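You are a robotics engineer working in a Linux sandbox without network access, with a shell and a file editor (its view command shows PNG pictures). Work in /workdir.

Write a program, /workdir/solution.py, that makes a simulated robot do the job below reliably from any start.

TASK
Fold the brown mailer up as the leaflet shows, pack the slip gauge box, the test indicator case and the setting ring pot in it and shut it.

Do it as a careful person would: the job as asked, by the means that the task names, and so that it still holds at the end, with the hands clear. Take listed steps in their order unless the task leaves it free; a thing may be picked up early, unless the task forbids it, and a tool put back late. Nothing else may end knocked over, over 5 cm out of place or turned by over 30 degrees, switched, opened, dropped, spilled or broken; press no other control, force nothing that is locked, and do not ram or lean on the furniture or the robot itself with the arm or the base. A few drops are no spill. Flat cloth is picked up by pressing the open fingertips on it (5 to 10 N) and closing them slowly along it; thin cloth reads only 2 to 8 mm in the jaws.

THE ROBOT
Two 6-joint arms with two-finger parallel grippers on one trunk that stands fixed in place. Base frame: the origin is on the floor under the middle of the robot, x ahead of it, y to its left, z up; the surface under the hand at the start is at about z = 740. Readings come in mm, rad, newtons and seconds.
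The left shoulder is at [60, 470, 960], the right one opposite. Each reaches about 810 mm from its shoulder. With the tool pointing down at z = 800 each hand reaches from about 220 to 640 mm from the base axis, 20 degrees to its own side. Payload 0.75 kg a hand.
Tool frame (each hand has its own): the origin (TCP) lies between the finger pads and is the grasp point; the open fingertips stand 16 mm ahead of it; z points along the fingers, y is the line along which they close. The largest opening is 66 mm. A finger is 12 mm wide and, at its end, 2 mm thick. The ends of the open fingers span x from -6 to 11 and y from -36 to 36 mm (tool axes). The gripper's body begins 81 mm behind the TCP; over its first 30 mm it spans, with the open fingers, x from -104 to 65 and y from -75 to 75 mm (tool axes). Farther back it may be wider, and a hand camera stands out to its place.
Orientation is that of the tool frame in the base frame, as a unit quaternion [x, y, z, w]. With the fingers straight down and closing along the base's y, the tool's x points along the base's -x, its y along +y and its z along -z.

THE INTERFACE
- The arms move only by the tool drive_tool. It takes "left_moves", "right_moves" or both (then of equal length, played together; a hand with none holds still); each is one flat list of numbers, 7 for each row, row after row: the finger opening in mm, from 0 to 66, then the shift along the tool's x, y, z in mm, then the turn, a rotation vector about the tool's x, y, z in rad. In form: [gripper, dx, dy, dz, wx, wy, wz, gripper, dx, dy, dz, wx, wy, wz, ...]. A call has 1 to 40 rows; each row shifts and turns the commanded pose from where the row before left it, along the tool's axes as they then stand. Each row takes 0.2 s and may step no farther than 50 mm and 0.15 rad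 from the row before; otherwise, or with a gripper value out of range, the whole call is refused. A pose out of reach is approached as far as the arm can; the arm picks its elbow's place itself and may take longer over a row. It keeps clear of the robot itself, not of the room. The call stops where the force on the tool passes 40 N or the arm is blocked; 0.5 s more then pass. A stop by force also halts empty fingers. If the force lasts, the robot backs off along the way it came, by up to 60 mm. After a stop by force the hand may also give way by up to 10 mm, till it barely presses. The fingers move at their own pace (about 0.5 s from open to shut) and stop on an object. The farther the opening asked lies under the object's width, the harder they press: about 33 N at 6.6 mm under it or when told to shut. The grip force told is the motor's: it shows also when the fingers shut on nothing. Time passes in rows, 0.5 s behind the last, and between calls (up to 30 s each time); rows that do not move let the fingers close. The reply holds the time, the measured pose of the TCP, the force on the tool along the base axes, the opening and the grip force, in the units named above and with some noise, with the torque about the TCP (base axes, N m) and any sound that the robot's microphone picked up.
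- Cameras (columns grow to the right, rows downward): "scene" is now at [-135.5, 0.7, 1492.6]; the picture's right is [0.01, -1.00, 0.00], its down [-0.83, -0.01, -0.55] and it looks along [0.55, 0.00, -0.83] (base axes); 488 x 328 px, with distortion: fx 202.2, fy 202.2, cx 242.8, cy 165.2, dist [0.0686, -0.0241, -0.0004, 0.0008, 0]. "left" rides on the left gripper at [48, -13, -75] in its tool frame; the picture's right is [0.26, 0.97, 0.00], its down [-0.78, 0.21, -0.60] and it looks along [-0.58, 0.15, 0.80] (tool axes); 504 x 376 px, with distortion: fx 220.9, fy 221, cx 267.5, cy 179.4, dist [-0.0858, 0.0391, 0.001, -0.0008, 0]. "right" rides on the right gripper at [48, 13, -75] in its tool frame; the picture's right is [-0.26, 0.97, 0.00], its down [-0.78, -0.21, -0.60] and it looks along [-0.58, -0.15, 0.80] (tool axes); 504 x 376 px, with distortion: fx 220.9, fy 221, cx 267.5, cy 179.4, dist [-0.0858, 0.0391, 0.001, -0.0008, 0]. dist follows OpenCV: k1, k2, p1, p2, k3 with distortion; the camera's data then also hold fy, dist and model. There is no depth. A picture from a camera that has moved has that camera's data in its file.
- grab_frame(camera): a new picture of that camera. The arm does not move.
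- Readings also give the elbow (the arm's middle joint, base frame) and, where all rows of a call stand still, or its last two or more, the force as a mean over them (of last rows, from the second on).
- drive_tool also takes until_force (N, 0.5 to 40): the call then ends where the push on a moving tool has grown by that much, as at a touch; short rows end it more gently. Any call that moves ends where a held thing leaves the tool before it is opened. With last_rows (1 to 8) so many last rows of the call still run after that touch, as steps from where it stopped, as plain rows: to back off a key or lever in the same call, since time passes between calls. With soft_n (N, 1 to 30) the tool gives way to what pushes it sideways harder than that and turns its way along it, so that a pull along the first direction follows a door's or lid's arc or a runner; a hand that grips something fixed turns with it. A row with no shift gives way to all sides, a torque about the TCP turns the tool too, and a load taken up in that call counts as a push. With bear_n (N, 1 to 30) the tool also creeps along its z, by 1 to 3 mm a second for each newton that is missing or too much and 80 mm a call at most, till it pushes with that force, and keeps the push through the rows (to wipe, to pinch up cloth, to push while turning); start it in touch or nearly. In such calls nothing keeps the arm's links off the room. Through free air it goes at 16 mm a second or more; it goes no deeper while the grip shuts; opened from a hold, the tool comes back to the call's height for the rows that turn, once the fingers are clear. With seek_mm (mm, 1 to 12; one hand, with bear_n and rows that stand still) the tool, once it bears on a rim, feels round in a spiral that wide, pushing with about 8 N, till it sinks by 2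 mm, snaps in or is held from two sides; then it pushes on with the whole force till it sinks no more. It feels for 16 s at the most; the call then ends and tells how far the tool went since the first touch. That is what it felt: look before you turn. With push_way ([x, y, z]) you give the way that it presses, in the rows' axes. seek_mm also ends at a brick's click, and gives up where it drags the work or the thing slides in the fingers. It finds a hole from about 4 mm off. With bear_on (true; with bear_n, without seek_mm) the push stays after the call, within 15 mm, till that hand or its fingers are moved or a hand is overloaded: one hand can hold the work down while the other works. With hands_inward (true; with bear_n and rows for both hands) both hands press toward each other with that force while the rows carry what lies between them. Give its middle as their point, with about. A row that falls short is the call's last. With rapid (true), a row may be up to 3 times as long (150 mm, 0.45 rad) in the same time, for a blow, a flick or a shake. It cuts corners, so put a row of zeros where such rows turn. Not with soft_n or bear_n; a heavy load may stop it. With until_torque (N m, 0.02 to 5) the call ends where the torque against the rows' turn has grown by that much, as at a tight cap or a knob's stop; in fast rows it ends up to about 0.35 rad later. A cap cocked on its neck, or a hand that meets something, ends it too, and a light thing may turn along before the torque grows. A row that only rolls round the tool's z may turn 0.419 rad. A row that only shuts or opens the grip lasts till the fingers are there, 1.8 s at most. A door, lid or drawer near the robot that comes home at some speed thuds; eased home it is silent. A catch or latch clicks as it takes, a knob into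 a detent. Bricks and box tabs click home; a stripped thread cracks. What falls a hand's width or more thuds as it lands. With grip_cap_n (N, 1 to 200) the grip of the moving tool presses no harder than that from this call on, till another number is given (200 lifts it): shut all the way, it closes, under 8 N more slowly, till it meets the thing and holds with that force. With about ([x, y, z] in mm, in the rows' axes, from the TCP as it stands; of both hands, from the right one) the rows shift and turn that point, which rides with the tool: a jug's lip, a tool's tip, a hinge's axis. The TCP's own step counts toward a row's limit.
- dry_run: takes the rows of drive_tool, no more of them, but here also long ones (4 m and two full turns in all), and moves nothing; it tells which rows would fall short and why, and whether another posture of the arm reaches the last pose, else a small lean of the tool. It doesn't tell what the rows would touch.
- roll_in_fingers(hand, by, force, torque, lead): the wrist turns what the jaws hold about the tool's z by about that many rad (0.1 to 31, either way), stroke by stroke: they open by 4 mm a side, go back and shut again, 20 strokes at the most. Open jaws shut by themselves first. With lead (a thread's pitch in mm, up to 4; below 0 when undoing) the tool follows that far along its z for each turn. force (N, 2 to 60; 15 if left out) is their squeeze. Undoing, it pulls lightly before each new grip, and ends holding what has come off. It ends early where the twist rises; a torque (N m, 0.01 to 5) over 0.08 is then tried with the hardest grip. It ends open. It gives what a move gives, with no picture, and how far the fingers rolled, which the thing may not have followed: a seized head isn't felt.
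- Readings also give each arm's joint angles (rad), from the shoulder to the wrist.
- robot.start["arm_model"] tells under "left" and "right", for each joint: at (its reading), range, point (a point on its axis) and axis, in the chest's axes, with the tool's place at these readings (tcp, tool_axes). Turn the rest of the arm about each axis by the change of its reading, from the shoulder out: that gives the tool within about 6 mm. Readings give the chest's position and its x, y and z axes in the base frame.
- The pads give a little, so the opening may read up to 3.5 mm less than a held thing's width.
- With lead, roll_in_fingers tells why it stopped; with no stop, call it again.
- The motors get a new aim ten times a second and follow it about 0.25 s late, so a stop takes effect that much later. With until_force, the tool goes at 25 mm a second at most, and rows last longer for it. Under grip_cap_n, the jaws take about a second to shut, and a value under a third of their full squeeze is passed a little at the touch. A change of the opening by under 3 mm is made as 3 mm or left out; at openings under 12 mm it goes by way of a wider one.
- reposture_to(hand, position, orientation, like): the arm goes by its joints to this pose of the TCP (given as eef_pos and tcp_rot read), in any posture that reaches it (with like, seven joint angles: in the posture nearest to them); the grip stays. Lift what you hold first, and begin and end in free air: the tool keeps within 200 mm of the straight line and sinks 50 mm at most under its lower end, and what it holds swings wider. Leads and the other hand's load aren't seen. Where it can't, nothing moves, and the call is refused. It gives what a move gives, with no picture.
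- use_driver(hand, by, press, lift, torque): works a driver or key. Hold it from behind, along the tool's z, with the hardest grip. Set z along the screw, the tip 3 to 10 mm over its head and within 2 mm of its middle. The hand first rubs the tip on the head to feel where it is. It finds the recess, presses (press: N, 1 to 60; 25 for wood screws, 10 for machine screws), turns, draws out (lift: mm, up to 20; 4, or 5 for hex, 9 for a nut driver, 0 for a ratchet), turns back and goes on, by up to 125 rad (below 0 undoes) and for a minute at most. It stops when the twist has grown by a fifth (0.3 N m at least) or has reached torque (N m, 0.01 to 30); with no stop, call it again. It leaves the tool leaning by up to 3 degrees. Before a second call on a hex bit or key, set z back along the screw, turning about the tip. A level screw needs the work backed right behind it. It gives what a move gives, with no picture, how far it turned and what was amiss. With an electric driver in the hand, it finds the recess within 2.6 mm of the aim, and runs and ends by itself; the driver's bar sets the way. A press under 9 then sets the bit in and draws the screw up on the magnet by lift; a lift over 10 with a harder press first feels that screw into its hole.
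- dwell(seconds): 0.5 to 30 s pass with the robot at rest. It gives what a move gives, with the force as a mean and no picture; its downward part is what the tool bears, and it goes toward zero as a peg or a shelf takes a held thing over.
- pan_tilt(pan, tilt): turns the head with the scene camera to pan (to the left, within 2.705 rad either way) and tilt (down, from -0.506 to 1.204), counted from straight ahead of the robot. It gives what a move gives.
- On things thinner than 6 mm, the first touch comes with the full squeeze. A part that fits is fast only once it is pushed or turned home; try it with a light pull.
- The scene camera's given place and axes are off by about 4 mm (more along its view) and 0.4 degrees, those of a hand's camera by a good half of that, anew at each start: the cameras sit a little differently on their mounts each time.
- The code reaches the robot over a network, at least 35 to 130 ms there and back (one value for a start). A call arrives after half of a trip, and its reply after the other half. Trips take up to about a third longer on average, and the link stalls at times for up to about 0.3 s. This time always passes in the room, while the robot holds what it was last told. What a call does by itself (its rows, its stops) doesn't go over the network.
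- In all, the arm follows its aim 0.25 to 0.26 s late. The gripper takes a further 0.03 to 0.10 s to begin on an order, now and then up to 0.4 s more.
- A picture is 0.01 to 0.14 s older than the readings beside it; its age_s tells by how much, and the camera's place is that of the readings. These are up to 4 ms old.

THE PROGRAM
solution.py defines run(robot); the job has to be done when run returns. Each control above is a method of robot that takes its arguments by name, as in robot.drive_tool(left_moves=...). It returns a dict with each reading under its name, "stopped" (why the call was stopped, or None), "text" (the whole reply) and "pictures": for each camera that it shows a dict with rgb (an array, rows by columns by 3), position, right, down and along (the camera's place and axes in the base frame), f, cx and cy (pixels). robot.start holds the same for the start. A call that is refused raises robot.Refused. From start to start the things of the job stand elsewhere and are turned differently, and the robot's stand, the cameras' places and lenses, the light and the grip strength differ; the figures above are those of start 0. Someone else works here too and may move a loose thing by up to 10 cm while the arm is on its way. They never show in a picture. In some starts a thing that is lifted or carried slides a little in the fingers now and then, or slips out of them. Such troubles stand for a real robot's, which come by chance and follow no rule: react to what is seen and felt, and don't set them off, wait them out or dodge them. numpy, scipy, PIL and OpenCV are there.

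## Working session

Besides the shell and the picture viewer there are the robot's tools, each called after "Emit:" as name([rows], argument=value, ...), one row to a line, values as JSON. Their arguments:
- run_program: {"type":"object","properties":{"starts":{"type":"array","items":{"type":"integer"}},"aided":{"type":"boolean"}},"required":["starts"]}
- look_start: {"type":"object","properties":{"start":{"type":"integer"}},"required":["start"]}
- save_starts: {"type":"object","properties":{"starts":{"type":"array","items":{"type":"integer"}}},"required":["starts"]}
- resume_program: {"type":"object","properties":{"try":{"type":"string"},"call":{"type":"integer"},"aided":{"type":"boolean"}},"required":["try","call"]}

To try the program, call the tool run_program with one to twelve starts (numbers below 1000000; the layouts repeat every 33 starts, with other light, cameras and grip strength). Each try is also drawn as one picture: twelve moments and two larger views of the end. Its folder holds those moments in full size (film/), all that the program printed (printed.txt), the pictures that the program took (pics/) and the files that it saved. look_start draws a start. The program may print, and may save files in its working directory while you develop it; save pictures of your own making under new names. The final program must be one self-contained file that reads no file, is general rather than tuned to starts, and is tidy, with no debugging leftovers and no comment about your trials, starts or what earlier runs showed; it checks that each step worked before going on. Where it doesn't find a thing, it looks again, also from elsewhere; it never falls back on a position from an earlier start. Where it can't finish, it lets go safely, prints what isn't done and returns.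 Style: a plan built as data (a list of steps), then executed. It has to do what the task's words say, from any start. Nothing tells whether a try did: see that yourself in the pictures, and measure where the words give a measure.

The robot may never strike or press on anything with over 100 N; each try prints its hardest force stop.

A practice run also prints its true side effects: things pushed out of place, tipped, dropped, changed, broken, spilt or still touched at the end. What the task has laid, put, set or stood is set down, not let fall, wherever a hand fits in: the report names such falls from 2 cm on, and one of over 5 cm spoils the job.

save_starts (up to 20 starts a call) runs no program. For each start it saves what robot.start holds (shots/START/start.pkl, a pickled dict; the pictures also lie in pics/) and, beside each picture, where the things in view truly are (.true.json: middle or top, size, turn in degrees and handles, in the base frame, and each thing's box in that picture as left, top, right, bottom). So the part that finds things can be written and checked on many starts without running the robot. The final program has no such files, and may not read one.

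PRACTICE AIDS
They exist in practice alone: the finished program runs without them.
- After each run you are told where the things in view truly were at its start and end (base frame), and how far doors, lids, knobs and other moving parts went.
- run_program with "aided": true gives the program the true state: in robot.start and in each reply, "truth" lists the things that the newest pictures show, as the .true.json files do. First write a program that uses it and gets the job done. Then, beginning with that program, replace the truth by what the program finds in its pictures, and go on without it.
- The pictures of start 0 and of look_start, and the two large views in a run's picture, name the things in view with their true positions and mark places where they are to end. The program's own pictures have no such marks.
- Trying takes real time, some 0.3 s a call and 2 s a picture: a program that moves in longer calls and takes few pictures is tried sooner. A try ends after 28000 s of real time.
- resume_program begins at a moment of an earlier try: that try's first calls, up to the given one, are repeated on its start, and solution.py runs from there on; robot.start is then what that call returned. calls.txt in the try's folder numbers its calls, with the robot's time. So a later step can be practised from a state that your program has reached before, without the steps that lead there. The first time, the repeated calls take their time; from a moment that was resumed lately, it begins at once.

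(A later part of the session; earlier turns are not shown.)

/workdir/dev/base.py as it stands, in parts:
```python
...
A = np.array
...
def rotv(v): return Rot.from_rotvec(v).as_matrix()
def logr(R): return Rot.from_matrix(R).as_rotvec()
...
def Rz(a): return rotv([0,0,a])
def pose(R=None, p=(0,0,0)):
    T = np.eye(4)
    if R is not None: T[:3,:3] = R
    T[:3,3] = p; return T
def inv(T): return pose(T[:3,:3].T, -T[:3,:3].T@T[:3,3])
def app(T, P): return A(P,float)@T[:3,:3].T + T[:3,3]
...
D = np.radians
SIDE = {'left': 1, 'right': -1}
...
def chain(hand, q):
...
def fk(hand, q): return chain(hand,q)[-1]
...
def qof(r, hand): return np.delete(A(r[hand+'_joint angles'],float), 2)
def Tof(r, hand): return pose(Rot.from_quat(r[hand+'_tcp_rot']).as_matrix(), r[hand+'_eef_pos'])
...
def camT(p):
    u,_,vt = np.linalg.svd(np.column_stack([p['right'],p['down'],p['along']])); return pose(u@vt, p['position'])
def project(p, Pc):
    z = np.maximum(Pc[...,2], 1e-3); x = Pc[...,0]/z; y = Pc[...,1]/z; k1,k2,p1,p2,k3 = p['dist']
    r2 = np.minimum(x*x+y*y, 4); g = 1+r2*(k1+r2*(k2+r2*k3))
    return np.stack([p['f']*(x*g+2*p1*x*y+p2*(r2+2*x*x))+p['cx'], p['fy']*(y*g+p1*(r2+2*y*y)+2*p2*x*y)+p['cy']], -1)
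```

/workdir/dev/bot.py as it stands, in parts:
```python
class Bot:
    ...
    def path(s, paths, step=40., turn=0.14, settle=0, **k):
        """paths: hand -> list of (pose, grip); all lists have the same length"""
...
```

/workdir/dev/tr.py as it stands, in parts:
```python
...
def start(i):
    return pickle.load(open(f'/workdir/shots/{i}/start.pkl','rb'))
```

View /tmp/m.png

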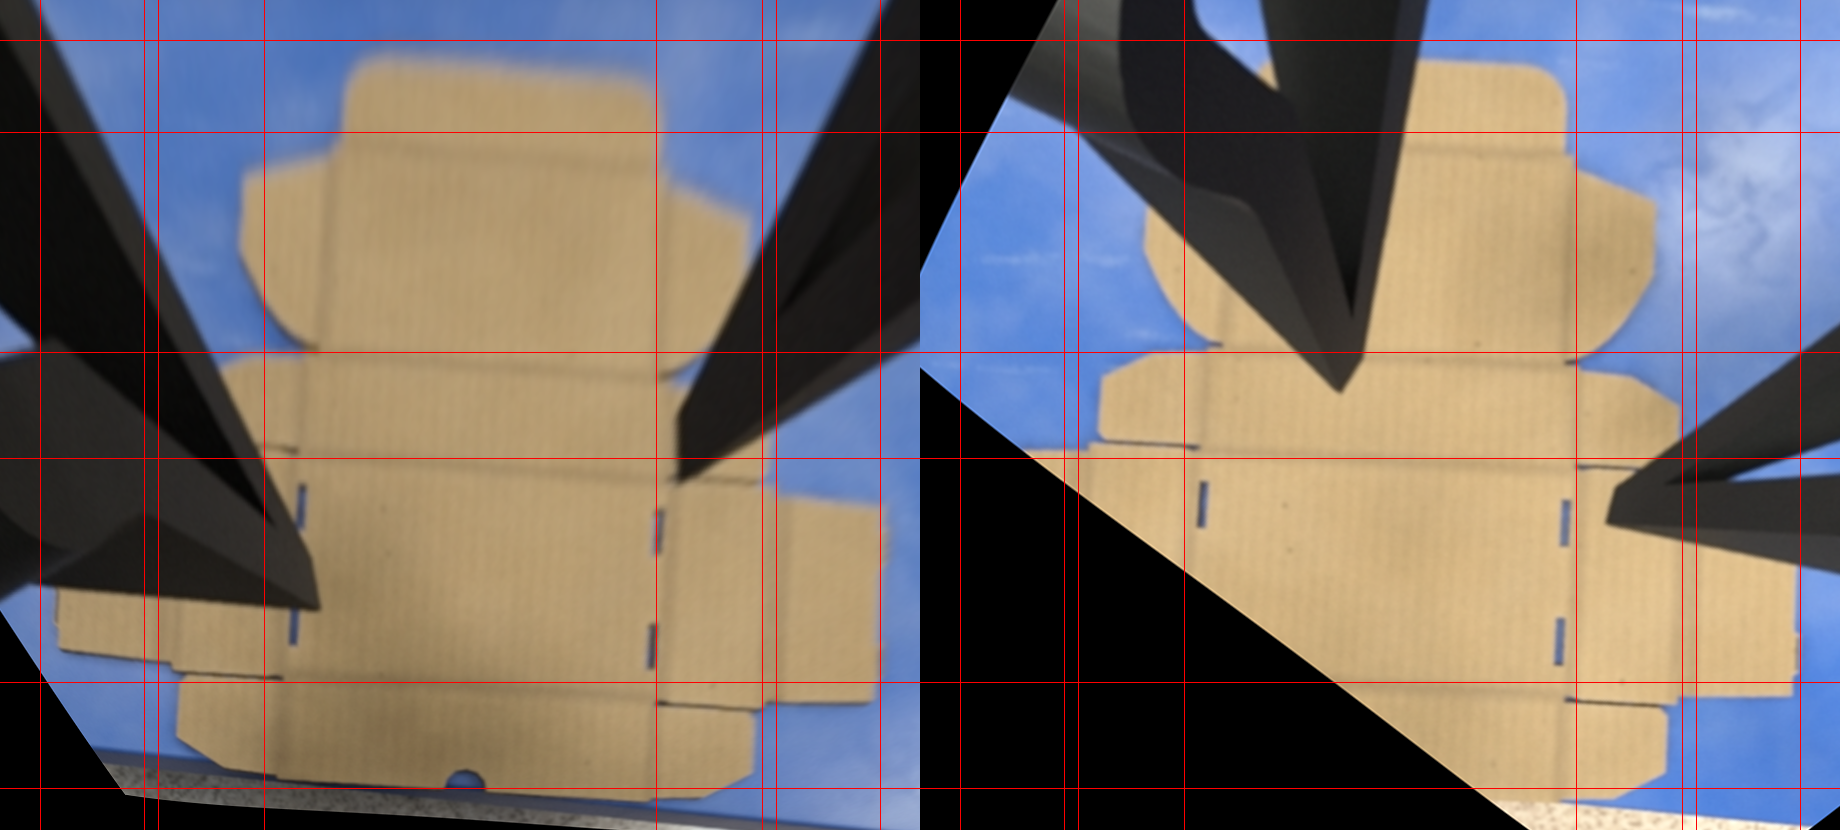

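```bash
cd /workdir; cat > dev/flat.py <<'E'
from scipy.ndimage import map_coordinates
HALF = [(0,-99.5),(7,-102.5),(10,-109.5),(95,-109.5),(95,-108),(122,-106),(144,-93),(144,-60),None,(145,-56.5),(151,-56.5),(151,-53),(210,-53),(210,53),(151,53),(151,56.5),(145,56.5),None,(144,60),(144,93),(122,106),(97,108),None,(97,115),(112,128),(127,158),(127,196),(87,212),(87,219),(83,219),(83,250),(78,260),(68,265),(0,265)]
def edge_points(step=5):
    segs = [(A(a,float),A(b,float)) for a,b in zip(HALF,HALF[1:]) if a and b]
    for y in (-30,30):
        q = [(89.3,y-12),(89.3,y+12),(93.3,y+12),(93.3,y-12)]
        segs += [(A(q[i]),A(q[(i+1)%4])) for i in range(4)]
    P,N = [],[]
    for a,b in segs:
        L = np.linalg.norm(b-a); n = max(1,int(L/step)); d = (b-a)/L
        for t in (np.arange(n)+0.5)/n:
            p = a+(b-a)*t
            for s in (1,-1): P.append([s*p[0],p[1],3]); N.append([s*d[1],-d[0],0])
    return A(P),A(N)
EP,EN = edge_points()
def score(p):
    im = p['rgb'].astype(np.float32); g = im.sum(2)/3
    return (im[...,0]-im[...,2]), g
def fit_flat(p, T, P=None, N=None, verbose=False):
    """T: blank -> camera"""
    if P is None: P,N = EP,EN
    s,g = score(p); s = cv2.GaussianBlur(s,(0,0),0.7); H,W = s.shape
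    hi = np.percentile(s[s>20],60) if (s>20).any() else 50
    for rng in (28,22,16,12,8,6,4,3,3,3):
        eye = inv(T)[:3,3]; Q = P.copy(); near = ((eye-P)*N).sum(1)>0; Q[near,2] = 0.0
        C = app(T,Q); uv = project(p,C); tg = np.cross([0,0,1],N)
        t2 = project(p,app(T,Q+tg))-uv; n2 = np.c_[t2[:,1],-t2[:,0]]; n2 /= np.linalg.norm(n2,axis=1)[:,None]+1e-9
        n2 *= np.sign(((project(p,app(T,Q+N))-uv)*n2).sum(1))[:,None]
        k = np.arange(-rng-3,rng+3.01,0.5); S = uv[:,None]+n2[:,None]*k[None,:,None]
        v = map_coordinates(s,[S[...,1],S[...,0]],order=1,cval=np.nan); gv = map_coordinates(g,[S[...,1],S[...,0]],order=1,cval=0)
        d = v[:,:-8]-v[:,8:]; good = (v[:,:-8]>0.5*hi)&(v[:,8:]<-10)&(gv[:,8:]>55)
        d1 = v[:,3:-5]-v[:,5:-3]; kk = k[4:-4]
        w = np.where(good,np.nan_to_num(d1),0)*np.exp(-0.5*(kk/rng)**2); j = w.argmax(1); i = np.arange(len(P))
        ok = (w[i,j]>0)&(C[:,2]>20)&(np.abs(C[:,:2]).max(1)<1.5*C[:,2])
        ww = np.maximum(np.nan_to_num(d1),0)**2*(np.abs(kk[None]-kk[j][:,None])<=2.01); off = (ww*kk).sum(1)/(ww.sum(1)+1e-9)
        if ok.sum()<20: return None
        J = np.stack([((project(p,C+(np.eye(3)[a]*0.1 if a<3 else np.cross(np.eye(3)[a-3],C)*1e-3)) if a<3 else project(p,C+np.cross(np.eye(3)[a-3],C)*1e-3))-uv)*(10 if a<3 else 1000) for a in range(6)],-1) if False else None
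        cols = [project(p,C+np.eye(3)[a]*0.1)-uv for a in range(3)]+[project(p,C+np.cross(np.eye(3)[a],C)*1e-3)-uv for a in range(3)]
        J = np.stack([(c*n2).sum(1) for c in cols],-1)[ok]*[10,10,10,1e3,1e3,1e3]; r = off[ok]; x = np.zeros(6)
        for it in range(8):
            e = r-J@x; wt = 1/(1+(e/max(0.6,rng/4))**2)
            Hh = J.T@(J*wt[:,None]); x = np.linalg.solve(Hh+np.diag([1,1,1,1e4,1e4,1e4])*rng*0.003, J.T@(wt*r))
        T = pose(rotv(x[3:]),x[:3])@T
    return dict(T=T,n=int(ok.sum()),rms=float(np.median(np.abs(r-J@x))),H=Hh,ok=ok,off=off,uv=uv)
E
cat > /tmp/t.py <<'E'
exec(open('/workdir/dev/base.py').read()); exec(open('/workdir/dev/flat.py').read())
import glob
L=pickle.load(open(glob.glob(f'/workdir/runs/007*/log.pkl')[0],'rb'))['pics']
B=pose(Rz(D(-87.4)),[348,-96,740]); s=2
x,y=np.meshgrid(np.arange(-230,230,1/s),np.arange(285,-130,-1/s)); P=np.dstack([x,y,x*0+3])
acc=0; W=0
for i,p in enumerate(L[:-1]):
    T0=inv(camT(p))@B; f=fit_flat(p,T0)
    if not f: print(i,'fail'); continue
    C=B@inv(f['T']); C0=camT(p)
    print(i,p['cam'],f['n'],round(f['rms'],2),C[:3,3]-C0[:3,3],np.degrees(logr(C[:3,:3]@C0[:3,:3].T)), np.sqrt(np.diag(np.linalg.inv(f['H'])))[:3])
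    if f['rms']>0.5 or f['n']<120: continue
    Pc=app(f['T'],P); uv=project(p,Pc).astype(np.float32)
    im=cv2.remap(np.ascontiguousarray(p['rgb'][:,:,::-1]),uv[...,0],uv[...,1],cv2.INTER_CUBIC).astype(float)
    dark=cv2.morphologyEx((p['rgb'].max(2)<85).astype(np.uint8),cv2.MORPH_OPEN,np.ones((7,7))); dark=cv2.dilate(dark,np.ones((9,9)))
    m=cv2.remap(1-dark,uv[...,0],uv[...,1],cv2.INTER_NEAREST)*(Pc[...,2]>20)
    eye=inv(f['T'])[:3,3]; d=np.linalg.norm(P-eye,axis=2); w=m*(eye[2]/d)**6/d**3
    acc=acc+im*w[...,None]; W=W+w
im=(acc/(W[...,None]+1e-20)).astype(np.uint8); im=cv2.resize(im,None,fx=2,fy=2,interpolation=cv2.INTER_CUBIC); s=4
cv2.imwrite('/tmp/avg.png',im)
for p in EP: cv2.circle(im,(int((p[0]+230)*s),int((285-p[1])*s)),1,(0,0,255),-1)
cv2.imwrite('/tmp/m.png',im)
E
python3 /tmp/t.py
```

```text
0 right 161 0.64 [-2.8  8.7  0.1] [-1.  -1.2  2.9] [1.2 1.  0.4]
1 right 161 0.53 [-4.7 -2.2  0.3] [-0.4 -1.7  3.7] [0.8 1.  0.4]
2 right 175 0.45 [-8.2 -3.1  4.2] [-0.4 -0.3  4. ] [0.7 0.7 0.7]
3 right 167 0.5 [-4.4 -1.9 -0.7] [-0.9 -0.7  3.5] [1.3 0.8 0.9]
4 right 169 0.51 [-5.4  2.9  3.3] [-1.2 -1.   3.3] [0.6 0.5 0.2]
5 right 113 0.44 [-1.  -0.1 -1.6] [-0.7 -1.5  3.8] [0.8 1.3 0.3]
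6 right 147 0.51 [-1.7 -1.5  4.8] [-0.8 -1.1  3.3] [1.1 0.9 0.4]
7 right 90 0.32 [ 3.8 -5.9  3.6] [ 0.4 -0.2  4.1] [1.8 1.9 0.8]
8 right 223 0.38 [-6.5  3.1 -0.3] [-0.9 -0.8  3.3] [1.  0.5 0.3]
9 right 93 0.39 [-3.2  0.7  4.5] [-0.9 -1.2  2.9] [1.3 0.9 0.3]
10 right 162 0.49 [-3.7  2.8  4. ] [-0.1 -0.8  3.1] [0.5 0.5 0.4]
11 right 152 0.62 [-0.8  3.1  1.8] [ 0.3 -1.4  3.1] [1.  1.3 0.5]
12 right 146 0.62 [-1.9  5.5  0. ] [-0.7 -1.   2.6] [1.2 1.5 0.5]
13 right 195 0.56 [-3.7  0.6  2.3] [-0.2 -1.5  3.2] [0.8 0.7 0.3]
14 right 116 0.63 [ 0.9 -1.3  6.5] [-1.3  0.3  3. ] [2.  1.8 0.6]
15 right 167 0.54 [-1.   7.6  2.4] [-1.  -1.5  2.7] [0.8 0.8 0.3]
16 right 149 0.46 [-5.9  4.9  1. ] [-1.2 -0.6  3.4] [0.6 0.5 0.2]
17 right 146 0.52 [-4.5 -1.9 -0.6] [ 0.5 -1.6  3.4] [1.4 1.4 0.5]
18 right 186 0.42 [-6.1 -0.5  0.6] [-1.   0.   3.2] [1.5 0.8 0.7]
19 right 91 0.68 [-1.8 -4.6  2.7] [ 0.2 -0.2  2.8] [1.4 1.2 0.5]
20 right 161 0.63 [-0.6 10.2  1.7] [-0.8 -0.8  2.6] [0.9 0.9 0.4]
21 right 97 0.58 [ 1.8 -0.   4.9] [-1.1 -0.7  3.7] [0.7 0.5 0.4]
22 left 110 0.29 [ 3.7  2.7 -0.5] [ 0.8 -0.6 -0.3] [0.6 0.6 0.7]
23 left 167 0.34 [ 4.7 -0.7  0.1] [ 0.5 -1.2  0. ] [0.7 0.9 0.9]
24 left 110 0.44 [ 5.8 -0.2  5.3] [ 1.2  0.7 -0.8] [0.8 0.9 0.5]
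25 left 138 0.67 [ 6.4 -1.8  6.6] [1.5 1.  0.1] [0.8 1.  0.5]
26 left 113 0.43 [-1.   0.5  4.4] [ 0.9 -0.8  0.4] [0.9 0.9 0.5]
27 left 117 0.49 [2.8 2.2 5.5] [ 1.4  0.4 -0.2] [0.5 0.8 0.4]
28 left 81 0.38 [-4.   6.3 -4.4] [0.8 0.3 0.3] [0.9 0.6 0.4]
29 left 138 0.56 [0.6 0.2 2.3] [ 1.3 -0.1 -0.9] [0.5 0.5 0.4]
30 left 117 0.37 [ 1.7  3.3 -1.6] [ 0.6 -0.9 -0.1] [1.1 1.7 0.6]
31 left 147 0.59 [ 0.3 -0.3  2.9] [ 1.2 -0.1 -0.2] [0.6 0.5 0.3]
32 left 121 0.5 [-0.3 -1.   4.9] [ 1.2 -0.7  0.3] [0.9 1.5 0.7]
33 left 208 0.42 [-2.3 -1.6  3.2] [ 1.4 -0.6  0.7] [0.8 0.7 0.3]
34 left 205 0.4 [-2.7 -1.8  3.4] [ 1.4 -0.6  0.8] [0.8 0.7 0.4]
35 left 164 0.37 [-2.9  4.6  3.4] [ 0.7 -0.7  0.1] [1.1 1.  0.8]
36 left 198 0.48 [1.6 0.4 5. ] [ 1.2 -0.4 -0.2] [0.6 1.1 0.5]
37 left 102 0.37 [-0.9  2.3  9.8] [ 1.1 -0.1  0.6] [1.6 1.6 1.8]
38 left 185 0.46 [-1.7  5.5  1. ] [ 0.5 -1.   0.2] [0.8 0.9 0.6]
39 left 187 0.4 [-1.4 -0.7  3.6] [ 1.  -0.9  0.5] [0.7 0.8 0.4]
40 left 187 0.43 [-1.4 -0.8  3.6] [ 1.  -0.9  0.6] [0.7 0.8 0.4]
41 left 186 0.4 [-2.3  0.2  4.4] [ 1.1 -0.6  0.6] [0.8 0.9 0.4]
42 left 170 0.43 [2.3 1.1 3.6] [ 0.8 -1.  -0. ] [0.8 0.7 0.4]
43 left 139 0.27 [-1.8  7.4  4.1] [-0.2 -1.1  0.2] [1.6 1.6 1.3]
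```

View /tmp/m.png

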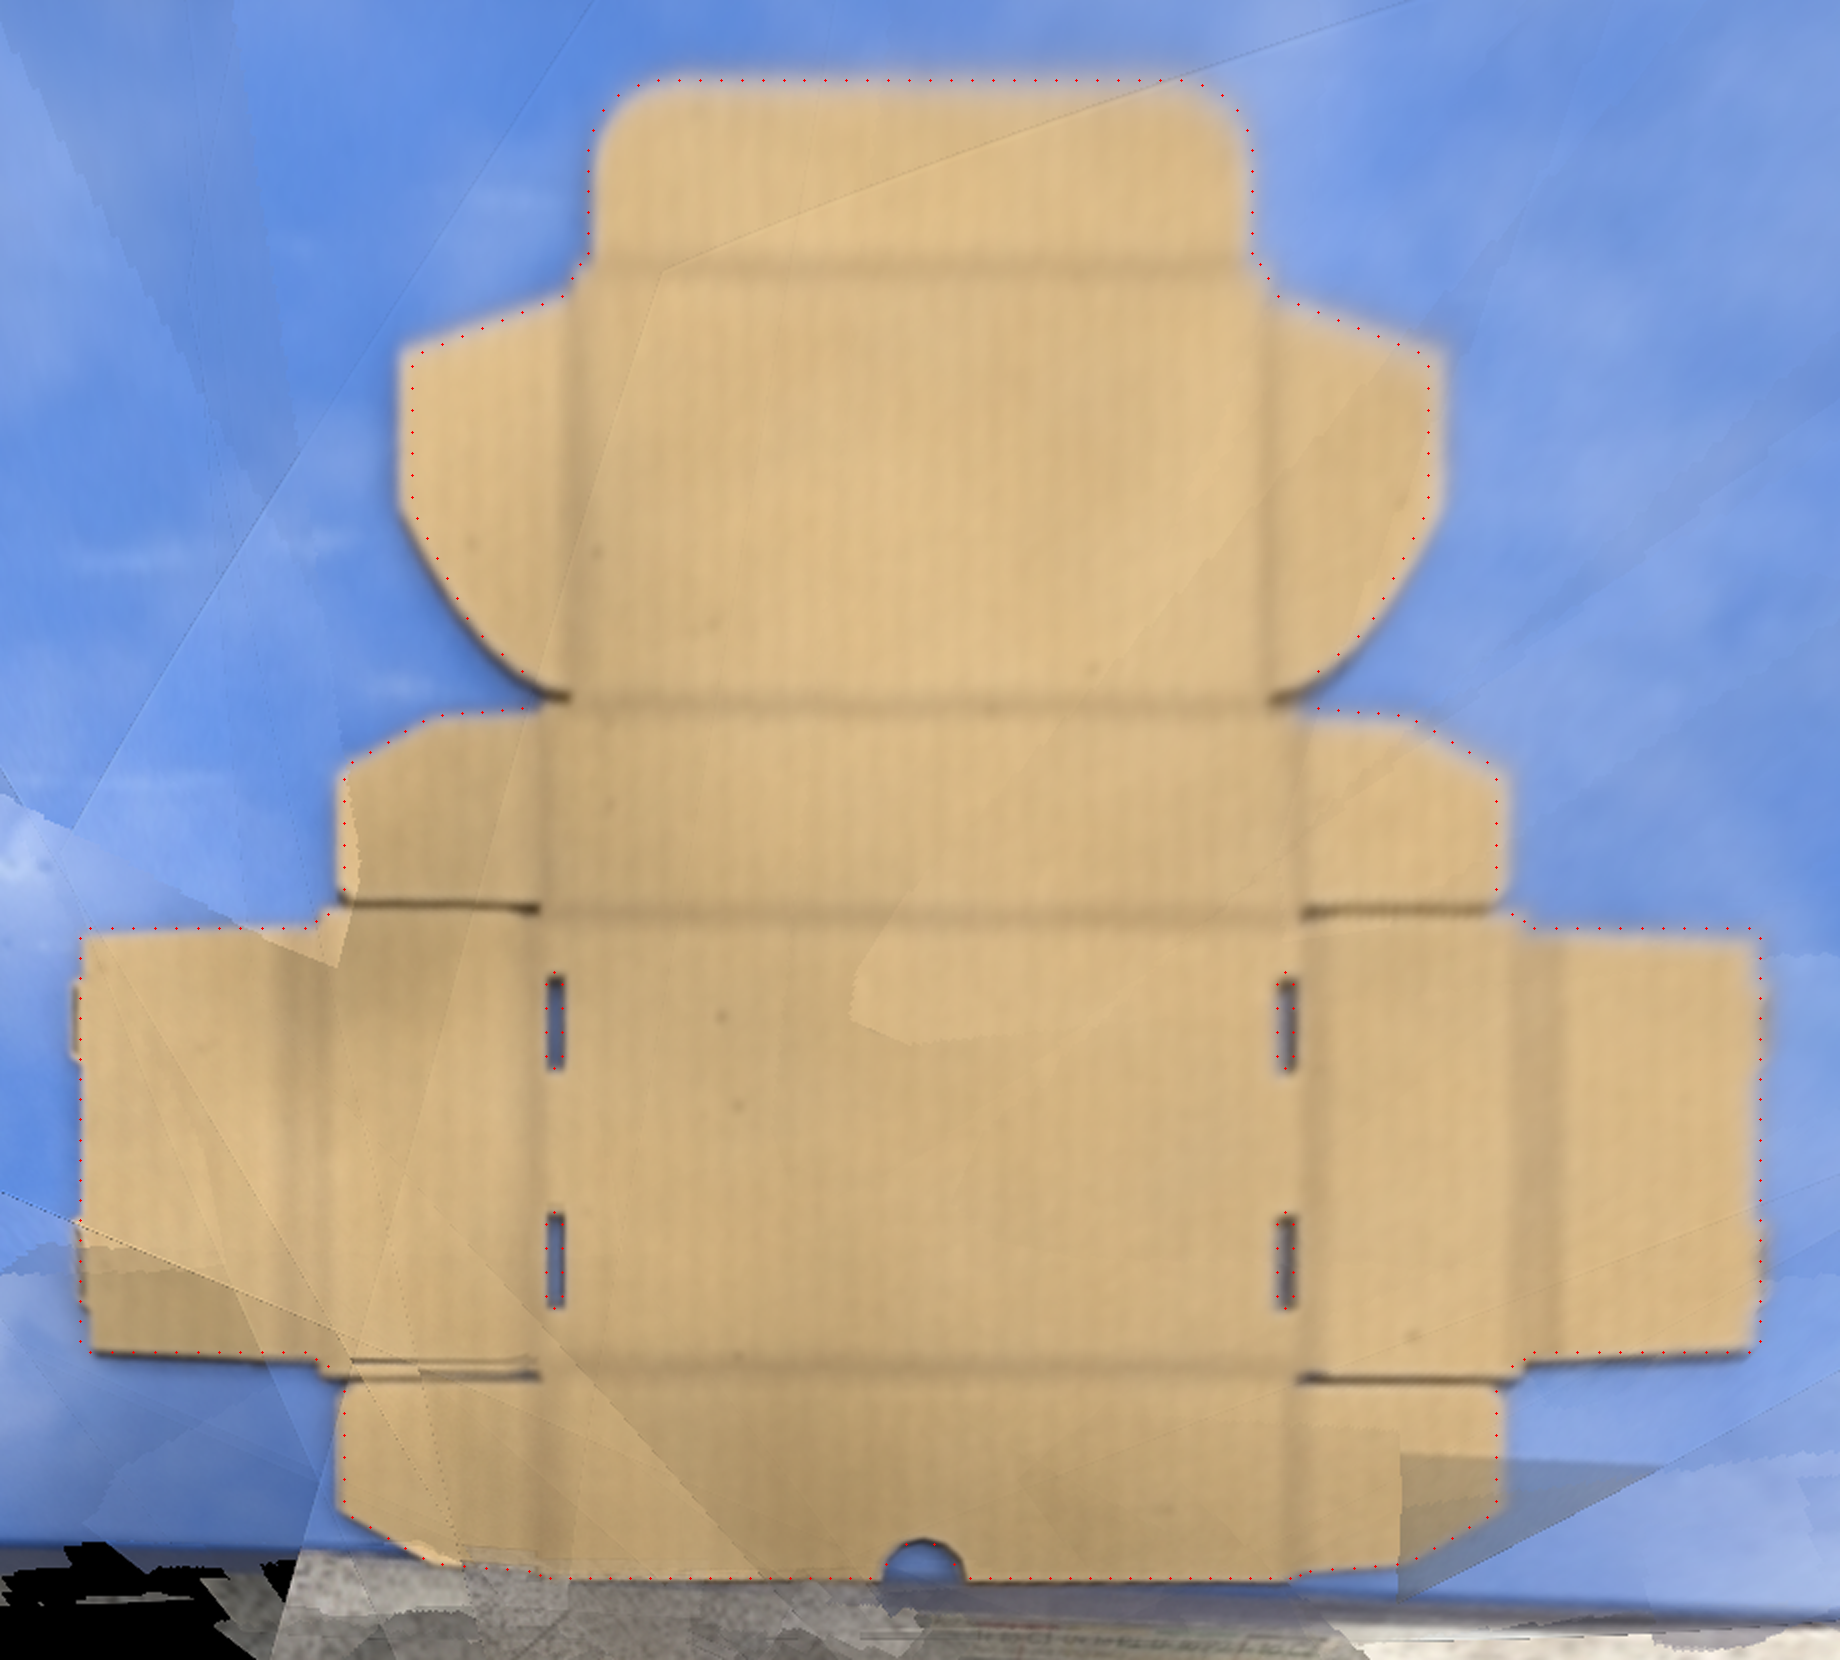

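```bash
cd /workdir; python3 - <<'E'
import re
s=open('dev/flat.py').read()
s=re.sub(r"HALF = .*","HALF = [(0,-99.3),(4,-100),(7.4,-102.5),(9.6,-106),(10.5,-109.6),(95,-109.6),None,(95,-108.5),(123,-105.5),(145.7,-92.5),(145.7,-62),None,(153,-54),(208.5,-51.5),(208.5,-40),None,(208.5,-19),(208.5,19),None,(208.5,40),(208.5,51.5),(153,54),None,(145.7,62),(145.7,92.5),(123,105.5),(99,108),None,(99,115),(106,120.5),(114,129),(122,141),(130.5,158),(130.5,197.5),(88,212),None,(82,222),(82,246),(80.5,253),(76.5,259.5),(70.5,263.7),(63,265),(0,265)]",s)
s=re.sub(r"        J = np.stack\(\[\(\(project.*\n","",s)
open('dev/flat.py','w').write(s)
E
cat > /tmp/t.py <<'E'
exec(open('/workdir/dev/base.py').read()); exec(open('/workdir/dev/flat.py').read())
import glob
L=pickle.load(open(glob.glob(f'/workdir/runs/007*/log.pkl')[0],'rb'))['pics']
B=pose(Rz(D(-87.4)),[348,-96,740])
res=[[] for _ in EP]; out=[]
for i,p in enumerate(L[:-1]):
    f=fit_flat(p,inv(camT(p))@B); out.append((p['cam'],qof(p['r'],p['cam']),camT(p),f['T'],f['H'],f['rms'],f['n'],Tof(p['r'],p['cam']),p['cmd'][p['cam']]))
    T=f['T']; tg=np.cross([0,0,1],EN); uv=project(p,app(T,EP)); t2=project(p,app(T,EP+tg))-uv; n2=np.c_[t2[:,1],-t2[:,0]]; n2/=np.linalg.norm(n2,axis=1)[:,None]
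    sc=np.abs(((project(p,app(T,EP+EN))-uv)*n2).sum(1))
    for k in np.where(f['ok']&(sc>0.5))[0]: res[k].append(f['off'][k]/sc[k])
print([round(o[5],2) for o in out])
for k in range(0,len(EP),6):
    r=sum(res[k:k+6],[]); print(EP[k+2 if k+2<len(EP) else k,:2],len(r),round(float(np.median(r)),2) if r else '',end=' | ')
pickle.dump(out,open('/tmp/cal24.pkl','wb'))
E
python3 /tmp/t.py
```

```text
[0.28, 0.28, 0.23, 0.2, 0.24, 0.15, 0.11, 0.09, 0.19, 0.17, 0.21, 0.14, 0.29, 0.22, 0.16, 0.28, 0.25, 0.14, 0.14, 0.17, 0.33, 0.3, 0.17, 0.11, 0.23, 0.28, 0.13, 0.27, 0.24, 0.19, 0.16, 0.34, 0.24, 0.26, 0.24, 0.13, 0.35, 0.23, 0.26, 0.27, 0.31, 0.25, 0.17, 0.11]
[   5.7 -101.2] 143 -0.43 | [  13.1 -109.6] 48 -0.08 | [  29.  -109.6] 32 0.09 | [  44.8 -109.6] 31 -0.03 | [  60.7 -109.6] 28 -0.08 | [  76.5 -109.6] 38 -0.07 | [  92.4 -109.6] 36 -0.09 | [ 109. -107.] 46 -0.3 | [ 125.3 -104.2] 54 -0.08 | [138.9 -96.4] 71 -0.06 | [145.7 -84.9] 60 0.54 | [145.7 -69.6] 75 0.5 | [160.6 -53.7] 100 0.04 | [175.7 -53. ] 88 -0.08 | [190.8 -52.3] 78 -0.25 | [206.  -51.6] 60 -0.35 | [208.5 -16.3] 49 0.06 | [208.5   0. ] 48 0.03 | [208.5  16.3] 51 0.13 | [206.   51.6] 60 -0.39 | [190.8  52.3] 66 -0.26 | [175.7  53. ] 81 -0.11 | [160.6  53.7] 87 -0.09 | [145.7  69.6] 116 0.97 | [145.7  84.9] 109 0.98 | [138.9  96.4] 84 -0.25 | [125.3 104.2] 91 -0.31 | [108.  107.1] 95 -0.59 | [108.  122.6] 150 -0.76 | [120. 138.] 162 -0.55 | [129.1 155.2] 134 -0.11 | [130.5 172.1] 98 0.12 | [130.5 189. ] 84 0.11 | [122.5 200.2] 46 -0.32 | [106.6 205.7] 35 -0.16 | [ 90.7 211.1] 54 0.03 | [ 82. 237.] 82 0.09 | [ 78.5 256.2] 42 -0.54 | [ 60.4 265. ] 22 0.07 | [ 44.6 265. ] 24 0.23 | [ 28.9 265. ] 23 0.27 | [ 13.1 265. ] 18 0.12 | [ 89.3 -39. ] 70 -0.55 | [ 89.3 -21. ] 84 -0.51 | [ 93.3 -27. ] 101 -0.3 | [ 91.3 -42.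 ] 83 -0.3 | [89.3 33. ] 102 -0.51 | [93.3 39. ] 88 -0.47 | [93.3 21. ] 97 -0.41 | 
```

```bash
cd /workdir; sed -i 's/(145.7,-92.5),(145.7,-62)/(146.4,-92),(146.4,-62)/; s/(145.7,62),(145.7,92.5),(123,105.5),(99,108)/(146.4,62),(146.4,92),(123,105.2),(99,107.5)/; s/(95,-108.5),(123,-105.5)/(95,-108),(123,-105.2)/; s/(99,115),(106,120.5),(114,129),(122,141)/(99,115.7),(106,121.4),(114,130),(122,142)/; s/208.5,51.5/208.5,51.1/; s/208.5,-51.5/208.5,-51.1/' dev/flat.py; sed -i 's/q = \[(89.3,y-12),(89.3,y+12),(93.3,y+12),(93.3,y-12)\]/q = [(89.0,y-12.2),(89.0,y+12.2),(93.6,y+12.2),(93.6,y-12.2)]/' dev/flat.py; python3 /tmp/t.py >/dev/null
cat > /tmp/c.py <<'E'
exec(open('/workdir/dev/base.py').read())
from scipy.optimize import least_squares
out=pickle.load(open('/tmp/cal24.pkl','rb'))
np.set_printoptions(precision=2)
def grav(h,q):
    Ts=chain(h,q); s=SIDE[h]
    ms=[0,0.79,0.32,0.41,0.11,0.85]
    cs=[Ts[0][:3,3],app(Ts[1],[20,0,200]),app(Ts[2],[0,0,105]),app(Ts[3],[0,0,50]),app(Ts[4],[0,0,45]),app(Ts[5],[-15,0,-100])]
    ax=[-s*Ts[0][:3,2],Ts[1][:3,1],Ts[2][:3,1],-s*Ts[3][:3,2],Ts[4][:3,1],-s*Ts[5][:3,2]]
    return A([sum(np.cross((cs[j]-Ts[i][:3,3])/1000,[0,0,-9.81*ms[j]])@ax[i] for j in range(i,6)) for i in range(6)])
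for h in SIDE:
    O=[o for o in out if o[0]==h]
    E=np.mean([inv(o[7])@o[2] for o in O],0); u,_,vt=np.linalg.svd(E[:3,:3]); E[:3,:3]=u@vt
    print(h,E[:3,3]); G=[grav(h,o[1]) for o in O]
    for name,mask in (('off',[1]*6+[0]*12),('off+comp',[1]*12+[0]*6),('all',[1]*18)):
        mask=A(mask)
        def errs(x):
            Bk=pose(Rz(D(-87.4+x[26])),[348+x[24],-96+x[25],740]); R=[]
            for o,g in zip(O,G):
                y=x[:18]*mask
                q=o[1]+D(y[:6]+y[6:12]*g+y[12:18]*np.tanh(g/0.05))
                T=inv(fk(h,q)@E@pose(rotv(D(x[21:24])),x[18:21]))@Bk
                d=T@inv(o[3]); R.append((np.r_[d[:3,3],logr(d[:3,:3])],o,T))
            return R
        def f(x):
            r=[]
            for e,o,T in errs(x):
                C=np.linalg.inv(o[4])*1.0+np.diag([.5,.5,.5,.003,.003,.003])**2
                r+=list(np.linalg.solve(np.linalg.cholesky(C),e))
            return np.r_[r,x[:6]/3,x[6:12]/3,x[12:18]/1,x[18:21]/2,x[21:24]/0.25,x[24:27]/[.3,.3,.2]]
        s=least_squares(f,np.zeros(27),loss='soft_l1'); x=s.x
        tip=[]
        for e,o,T in errs(x):
            a=inv(T)@inv(E); b=inv(o[3])@inv(E); tip.append(np.r_[app(a,[3,0,16])-app(b,[3,0,16]),np.degrees(logr(a[:3,:3]@b[:3,:3].T))])
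        print(name,round(s.cost),x[:6],x[6:12],x[12:18],x[18:24],x[24:]); print('   tip std',np.std(tip,0))
    print(np.c_[tip,[o[1] for o in O],G])
E
python3 /tmp/c.py
```

```text
left [ 48.04 -12.65 -74.94]
off 66 [ 0.    0.75 -1.09 -0.64  1.55  0.09] [ 0. -0.  0. -0. -0.  0.] [ 0. -0. -0. -0. -0. -0.] [ 0.09  2.69 -4.74 -0.23  0.01  0.01] [-0.18  0.46  0.15]
   tip std [1.11 0.79 2.22 0.23 0.3  0.13]
off+comp 64 [-0.01  0.47 -1.25 -0.58  1.47  0.11] [-0.    0.03  0.05 -0.31 -0.41 -0.31] [ 0.  0. -0. -0.  0. -0.] [ 0.15  2.98 -5.21 -0.18  0.01  0.01] [-0.19  0.5   0.16]
   tip std [1.12 0.78 2.16 0.2  0.31 0.11]
all 63 [-0.01  0.43 -1.03 -0.57  1.46  0.08] [-0.    0.03  0.02 -0.24 -1.08 -0.99] [ 0.    0.05 -0.11 -0.03  0.13  0.06] [ 0.22  3.   -5.25 -0.18  0.02  0.01] [-0.17  0.41  0.14]
   tip std [1.12 0.76 2.16 0.19 0.31 0.11]
[[ 0.01 -0.65 -0.78  0.09 -0.03 -0.02  1.16  0.79  1.25 -0.28  0.84  0.72  0.    9.5   4.05  0.21  0.3  -0.  ]
 [ 0.19 -0.89 -0.19  0.06  0.04  0.01  1.34  0.63  1.54 -0.79  1.    0.6   0.    8.43  3.65  0.44 -0.06 -0.07]
 [-0.04 -0.08  0.4   0.01 -0.16 -0.03  0.9   0.59  1.21  0.31  1.37 -1.18  0.    8.67  4.11 -0.36  0.02  0.02]
 [-0.6  -0.88 -0.95  0.34  0.04  0.17  1.12  0.64  1.29 -0.33  1.1  -1.55  0.    8.82  4.    0.12  0.08 -0.01]
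 [ 0.38 -0.47  0.07 -0.13  0.24 -0.23  1.39  0.8   1.24 -0.62  1.03 -0.46  0.    9.4   3.92  0.32  0.08 -0.06]
 [-1.47 -0.11 -2.76 -0.01  0.32  0.03  1.    1.18  0.3   0.08  1.67 -0.72  0.   10.7   4.23 -0.16  0.08  0.01]
 [ 4.4   2.5   9.36  0.8  -1.26 -0.18  0.92  1.22  0.26  0.23  1.6  -1.27  0.   10.74  4.23 -0.31  0.09  0.  ]
 [ 0.34 -0.4   0.13  0.1  -0.07 -0.1   0.9   0.85  1.05  0.18  1.19  0.35  0.    9.76  4.11 -0.09  0.16  0.02]
 [-0.1   0.22  0.07  0.08  0.03  0.06  1.18  0.95  0.77 -0.48  1.3   0.19  0.   10.34  4.35  0.39  0.19 -0.05]
 [-0.18  0.22 -0.17  0.03 -0.13 -0.12  1.05  0.78  1.09  0.03  1.17  1.38  0.    9.47  4.08  0.1   0.11  0.01]
 [-0.09  0.76  0.71 -0.03  0.02 -0.08  1.36  0.72  1.16 -0.35  1.28 -0.63  0.    9.21  4.07  0.2   0.07 -0.03]
 [-0.73  0.6  -0.05 -0.05 -0.08  0.08  1.39  1.22  0.24 -0.43  1.83  0.7   0.   10.6   4.08  0.44 -0.02 -0.05]
 [-0.28  0.06 -0.62 -0.09 -0.17  0.02  1.38  1.22  0.23 -0.43  1.84  0.69  0.   10.6   4.08  0.43 -0.02 -0.05]
 [ 1.01  0.75 -1.16  0.14  0.04  0.27  1.51  1.07  0.64 -0.6   1.32  1.83  0.   10.49  4.21  0.58  0.03  0.03]
 [-0.6  -0.57  0.16  0.04 -0.07 -0.06  1.32  0.85  0.8  -0.11  1.57 -0.07  0.    9.85  4.2   0.09  0.05 -0.01]
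 [ 0.08 -1.09  1.2  -0.13  0.32  0.05  1.5   1.12  0.53 -0.56  1.58 -0.87  0.   10.53  4.16  0.38 -0.01 -0.03]
 [-0.12 -0.55  0.51 -0.08  0.09  0.05  1.48  1.13  0.42 -0.5   1.49  0.39  0.   10.75  4.36  0.46  0.19 -0.05]
 [-0.18  0.11 -0.13 -0.05 -0.04  0.04  1.47  0.86  1.05 -0.61  1.23  0.8   0.    9.78  4.07  0.5   0.03 -0.05]
 [ 0.17  0.06  0.93 -0.04 -0.16  0.05  1.47  0.86  1.05 -0.61  1.23  0.8   0.    9.77  4.08  0.5   0.03 -0.05]
 [-1.22  0.56 -1.43 -0.07  0.09  0.04  1.43  1.16  0.36 -0.47  1.61  0.56  0.   10.7   4.26  0.46  0.1  -0.05]
 [ 0.41  0.06 -0.19  0.09  0.04 -0.03  1.33  0.61  1.64 -0.81  0.7   0.42  0.    8.31  3.63  0.3   0.1  -0.06]
 [ 1.31 -0.58  0.74  0.06  0.31  0.1   1.52  0.81  1.24 -1.05  1.12  0.01  0.    9.48  3.95  0.57 -0.13 -0.1 ]]
right [ 47.86  12.65 -74.98]
off 30 [ 0.52  0.12 -0.02 -1.1  -0.35 -2.35] [-0. -0.  0.  0.  0. -0.] [ 0. -0.  0. -0. -0.  0.] [ 2.94 -0.24 -5.07 -0.1   0.06 -0.  ] [ 0.13  0.2  -0.02]
   tip std [0.73 0.73 0.53 0.16 0.13 0.13]
off+comp 29 [ 0.51  0.25 -0.37 -1.11 -0.39 -2.35] [ 0.   -0.02  0.1   0.07 -0.28  0.83] [-0. -0. -0. -0. -0. -0.] [ 3.   -0.19 -5.24 -0.1   0.07  0.01] [ 0.11  0.16 -0.02]
   tip std [0.69 0.71 0.53 0.15 0.14 0.14]
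all 28 [ 0.51  0.22 -0.3  -1.11 -0.38 -2.34] [ 0.   -0.02  0.1   0.16 -0.54  0.7 ] [-0.    0.02 -0.03 -0.03  0.06  0.01] [ 2.99 -0.19 -5.22 -0.1   0.06  0.  ] [ 0.1   0.15 -0.03]
   tip std [0.69 0.72 0.53 0.14 0.14 0.14]
[[ 0.49 -0.55  0.1  -0.11  0.04  0.06  0.95  0.33  1.62  0.01  1.24  1.4   0.    7.03  3.87  0.11 -0.01 -0.  ]
 [-0.11  0.33  0.99 -0.2   0.07  0.11  1.13  0.21  2.04 -0.09  0.6   0.33  0.    6.08  3.6   0.06  0.36  0.  ]
 [-1.05  0.99 -0.28  0.03 -0.08 -0.18  1.33  0.94  0.84 -0.38  1.5   1.12  0.    9.96  4.03  0.42 -0.07 -0.04]
 [-0.94  0.26 -0.31  0.01 -0.04 -0.15  1.33  0.55  1.42 -0.51  1.31  0.65  0.    8.27  3.88  0.43 -0.06 -0.06]
 [ 0.59  0.38 -0.01 -0.07  0.23  0.27  1.03  0.23  2.07 -0.25  0.69  0.59  0.    5.95  3.37  0.14  0.22 -0.01]
 [-0.39 -0.24 -0.14 -0.1   0.04 -0.12  0.78  0.54  1.66 -0.14  0.76 -0.44  0.    7.96  3.63  0.02  0.27 -0.02]
 [ 0.63 -0.25 -1.05  0.06  0.05 -0.12  0.59  0.1   2.02  0.28  0.94 -0.48  0.    5.56  3.74 -0.2   0.16  0.02]
 [-1.19 -1.87 -0.14  0.38 -0.16 -0.32  0.88  0.71  1.08  0.08  1.41 -0.64  0.    9.23  4.11 -0.14  0.05  0.01]
 [-0.23  0.46  0.9  -0.15  0.09  0.01  1.27  0.5   1.5  -0.33  1.27  1.16  0.    7.87  3.76  0.34 -0.08 -0.03]
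 [ 0.85 -0.44 -0.82 -0.02  0.12  0.01  0.89  0.43  1.85  0.27  0.66 -0.27  0.    7.24  3.47 -0.12  0.27  0.02]
 [-0.6  -0.46 -0.37  0.11 -0.11  0.06  1.02  0.85  0.9   0.01  1.41  1.17  0.    9.79  4.12  0.11  0.03 -0.  ]
 [-1.03 -0.84 -0.22  0.09 -0.21 -0.09  0.85  0.53  1.28  0.33  1.41  1.43  0.    8.29  3.99 -0.16 -0.06 -0.01]
 [-0.44 -0.04 -0.52  0.01 -0.24 -0.05  0.92  0.92  0.6   0.01  1.7   1.61  0.    9.96  4.09  0.12 -0.07 -0.01]
 [-0.46 -0.48 -0.48 -0.12 -0.1  -0.07  0.89  0.51  1.34  0.17  1.21  0.73  0.    8.35  4.18 -0.05  0.17  0.02]
 [-0.38 -1.19 -0.46  0.24  0.27  0.14  1.11  0.9   0.71 -0.42  1.6  -1.01  0.    9.99  4.16  0.26 -0.   -0.02]
 [ 0.99 -0.05 -0.25  0.02  0.13  0.03  0.53  0.55  1.42  0.48  1.31  0.74  0.    8.23  3.83 -0.28 -0.06  0.03]
 [-0.27  0.66  0.02 -0.06  0.1  -0.05  1.26  0.66  1.5  -0.55  1.13  2.12  0.    8.25  3.36  0.43 -0.23  0.01]
 [-0.67  0.48  0.66 -0.07 -0.14 -0.07  0.59  0.65  1.06  0.2   1.55 -0.08  0.    9.    4.14 -0.18  0.01  0.03]
 [-0.54 -0.03  0.44  0.01 -0.09 -0.09  1.39  0.74  1.08 -0.51  1.68  0.85  0.    9.08  3.85  0.5  -0.23 -0.07]
 [ 0.47  1.32  0.36 -0.32 -0.08  0.12  1.09  0.58  1.39 -0.26  1.37 -1.01  0.    8.25  3.73  0.11 -0.11  0.01]
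 [ 1.21 -0.59 -0.49 -0.04  0.19  0.12  0.56  0.71  1.06  0.3   1.72  0.78  0.    8.97  3.86 -0.17 -0.22 -0.  ]
 [ 0.38  0.77  0.65 -0.12  0.06  0.24  0.86  0.33  1.97 -0.12  0.69 -1.35  0.    6.45  3.28 -0.04  0.16 -0.02]]
```

```bash
cd /workdir; cat > /tmp/t.py <<'E'
import sys; sys.path.insert(0,'/workdir/dev')
from base import *; from tr import *
rows=[]
for h in SIDE:
  ims=[]
  for i in (0,3,24,7):
    r=start(i); p=r['pictures'][h]; T=inv(camT(p))@Tof(r,h); print(h,i,p['rgb'].shape,p['f'],p['cx'],p['cy'],inv(T)[:3,3],np.degrees(logr(inv(T)[:3,:3])))
    im=np.ascontiguousarray(p['rgb'][:,:,::-1]); im=(255*(im/255.)**0.6).astype(np.uint8); s=4
    big=cv2.resize(im,None,fx=s,fy=s,interpolation=cv2.INTER_CUBIC)
    pair=[]
    for y in (-33,33):
        uv=project(p,app(T,[[-2,y,16],[8,y,16],[0,y,0]]))
        for a in uv: cv2.circle(big,tuple(((a+0.5)*s).astype(int)),3,(0,0,255),-1)
        c=((uv[:2].mean(0)+.5)*s).astype(int); pair.append(big[c[1]-120:c[1]+240,c[0]-115:c[0]+115])
    ims+=pair
  rows.append(np.hstack(ims))
cv2.imwrite('/tmp/m.png',np.vstack(rows))
E
python3 /tmp/t.py
```

```text
left 0 (376, 504, 3) 220.9 267.5 179.4 [ 47.2 -12.1 -75.2] [-31.2 -23.9  72.5]
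left 3 (376, 504, 3) 220.9 267.5 179.4 [ 47.8 -12.8 -75.2] [-31.2 -23.8  72.4]
left 24 (376, 504, 3) 220.9 267.5 179.4 [ 47.6 -12.2 -75.1] [-31.1 -23.9  72.3]
left 7 (376, 504, 3) 220.9 267.5 179.4 [ 47.6 -12.2 -74.7] [-31.1 -23.9  72.4]
right 0 (376, 504, 3) 220.9 267.5 179.4 [ 47.8  12.5 -75. ] [-25.7 -33.4 101. ]
right 3 (376, 504, 3) 220.9 267.5 179.4 [ 47.8  12.3 -75. ] [-25.7 -33.3 100.7]
right 24 (376, 504, 3) 220.9 267.5 179.4 [ 47.9  12.7 -75. ] [-25.7 -33.2 100.8]
right 7 (376, 504, 3) 220.9 267.5 179.4 [ 47.9  13.2 -74.9] [-25.6 -33.4 100.7]
```

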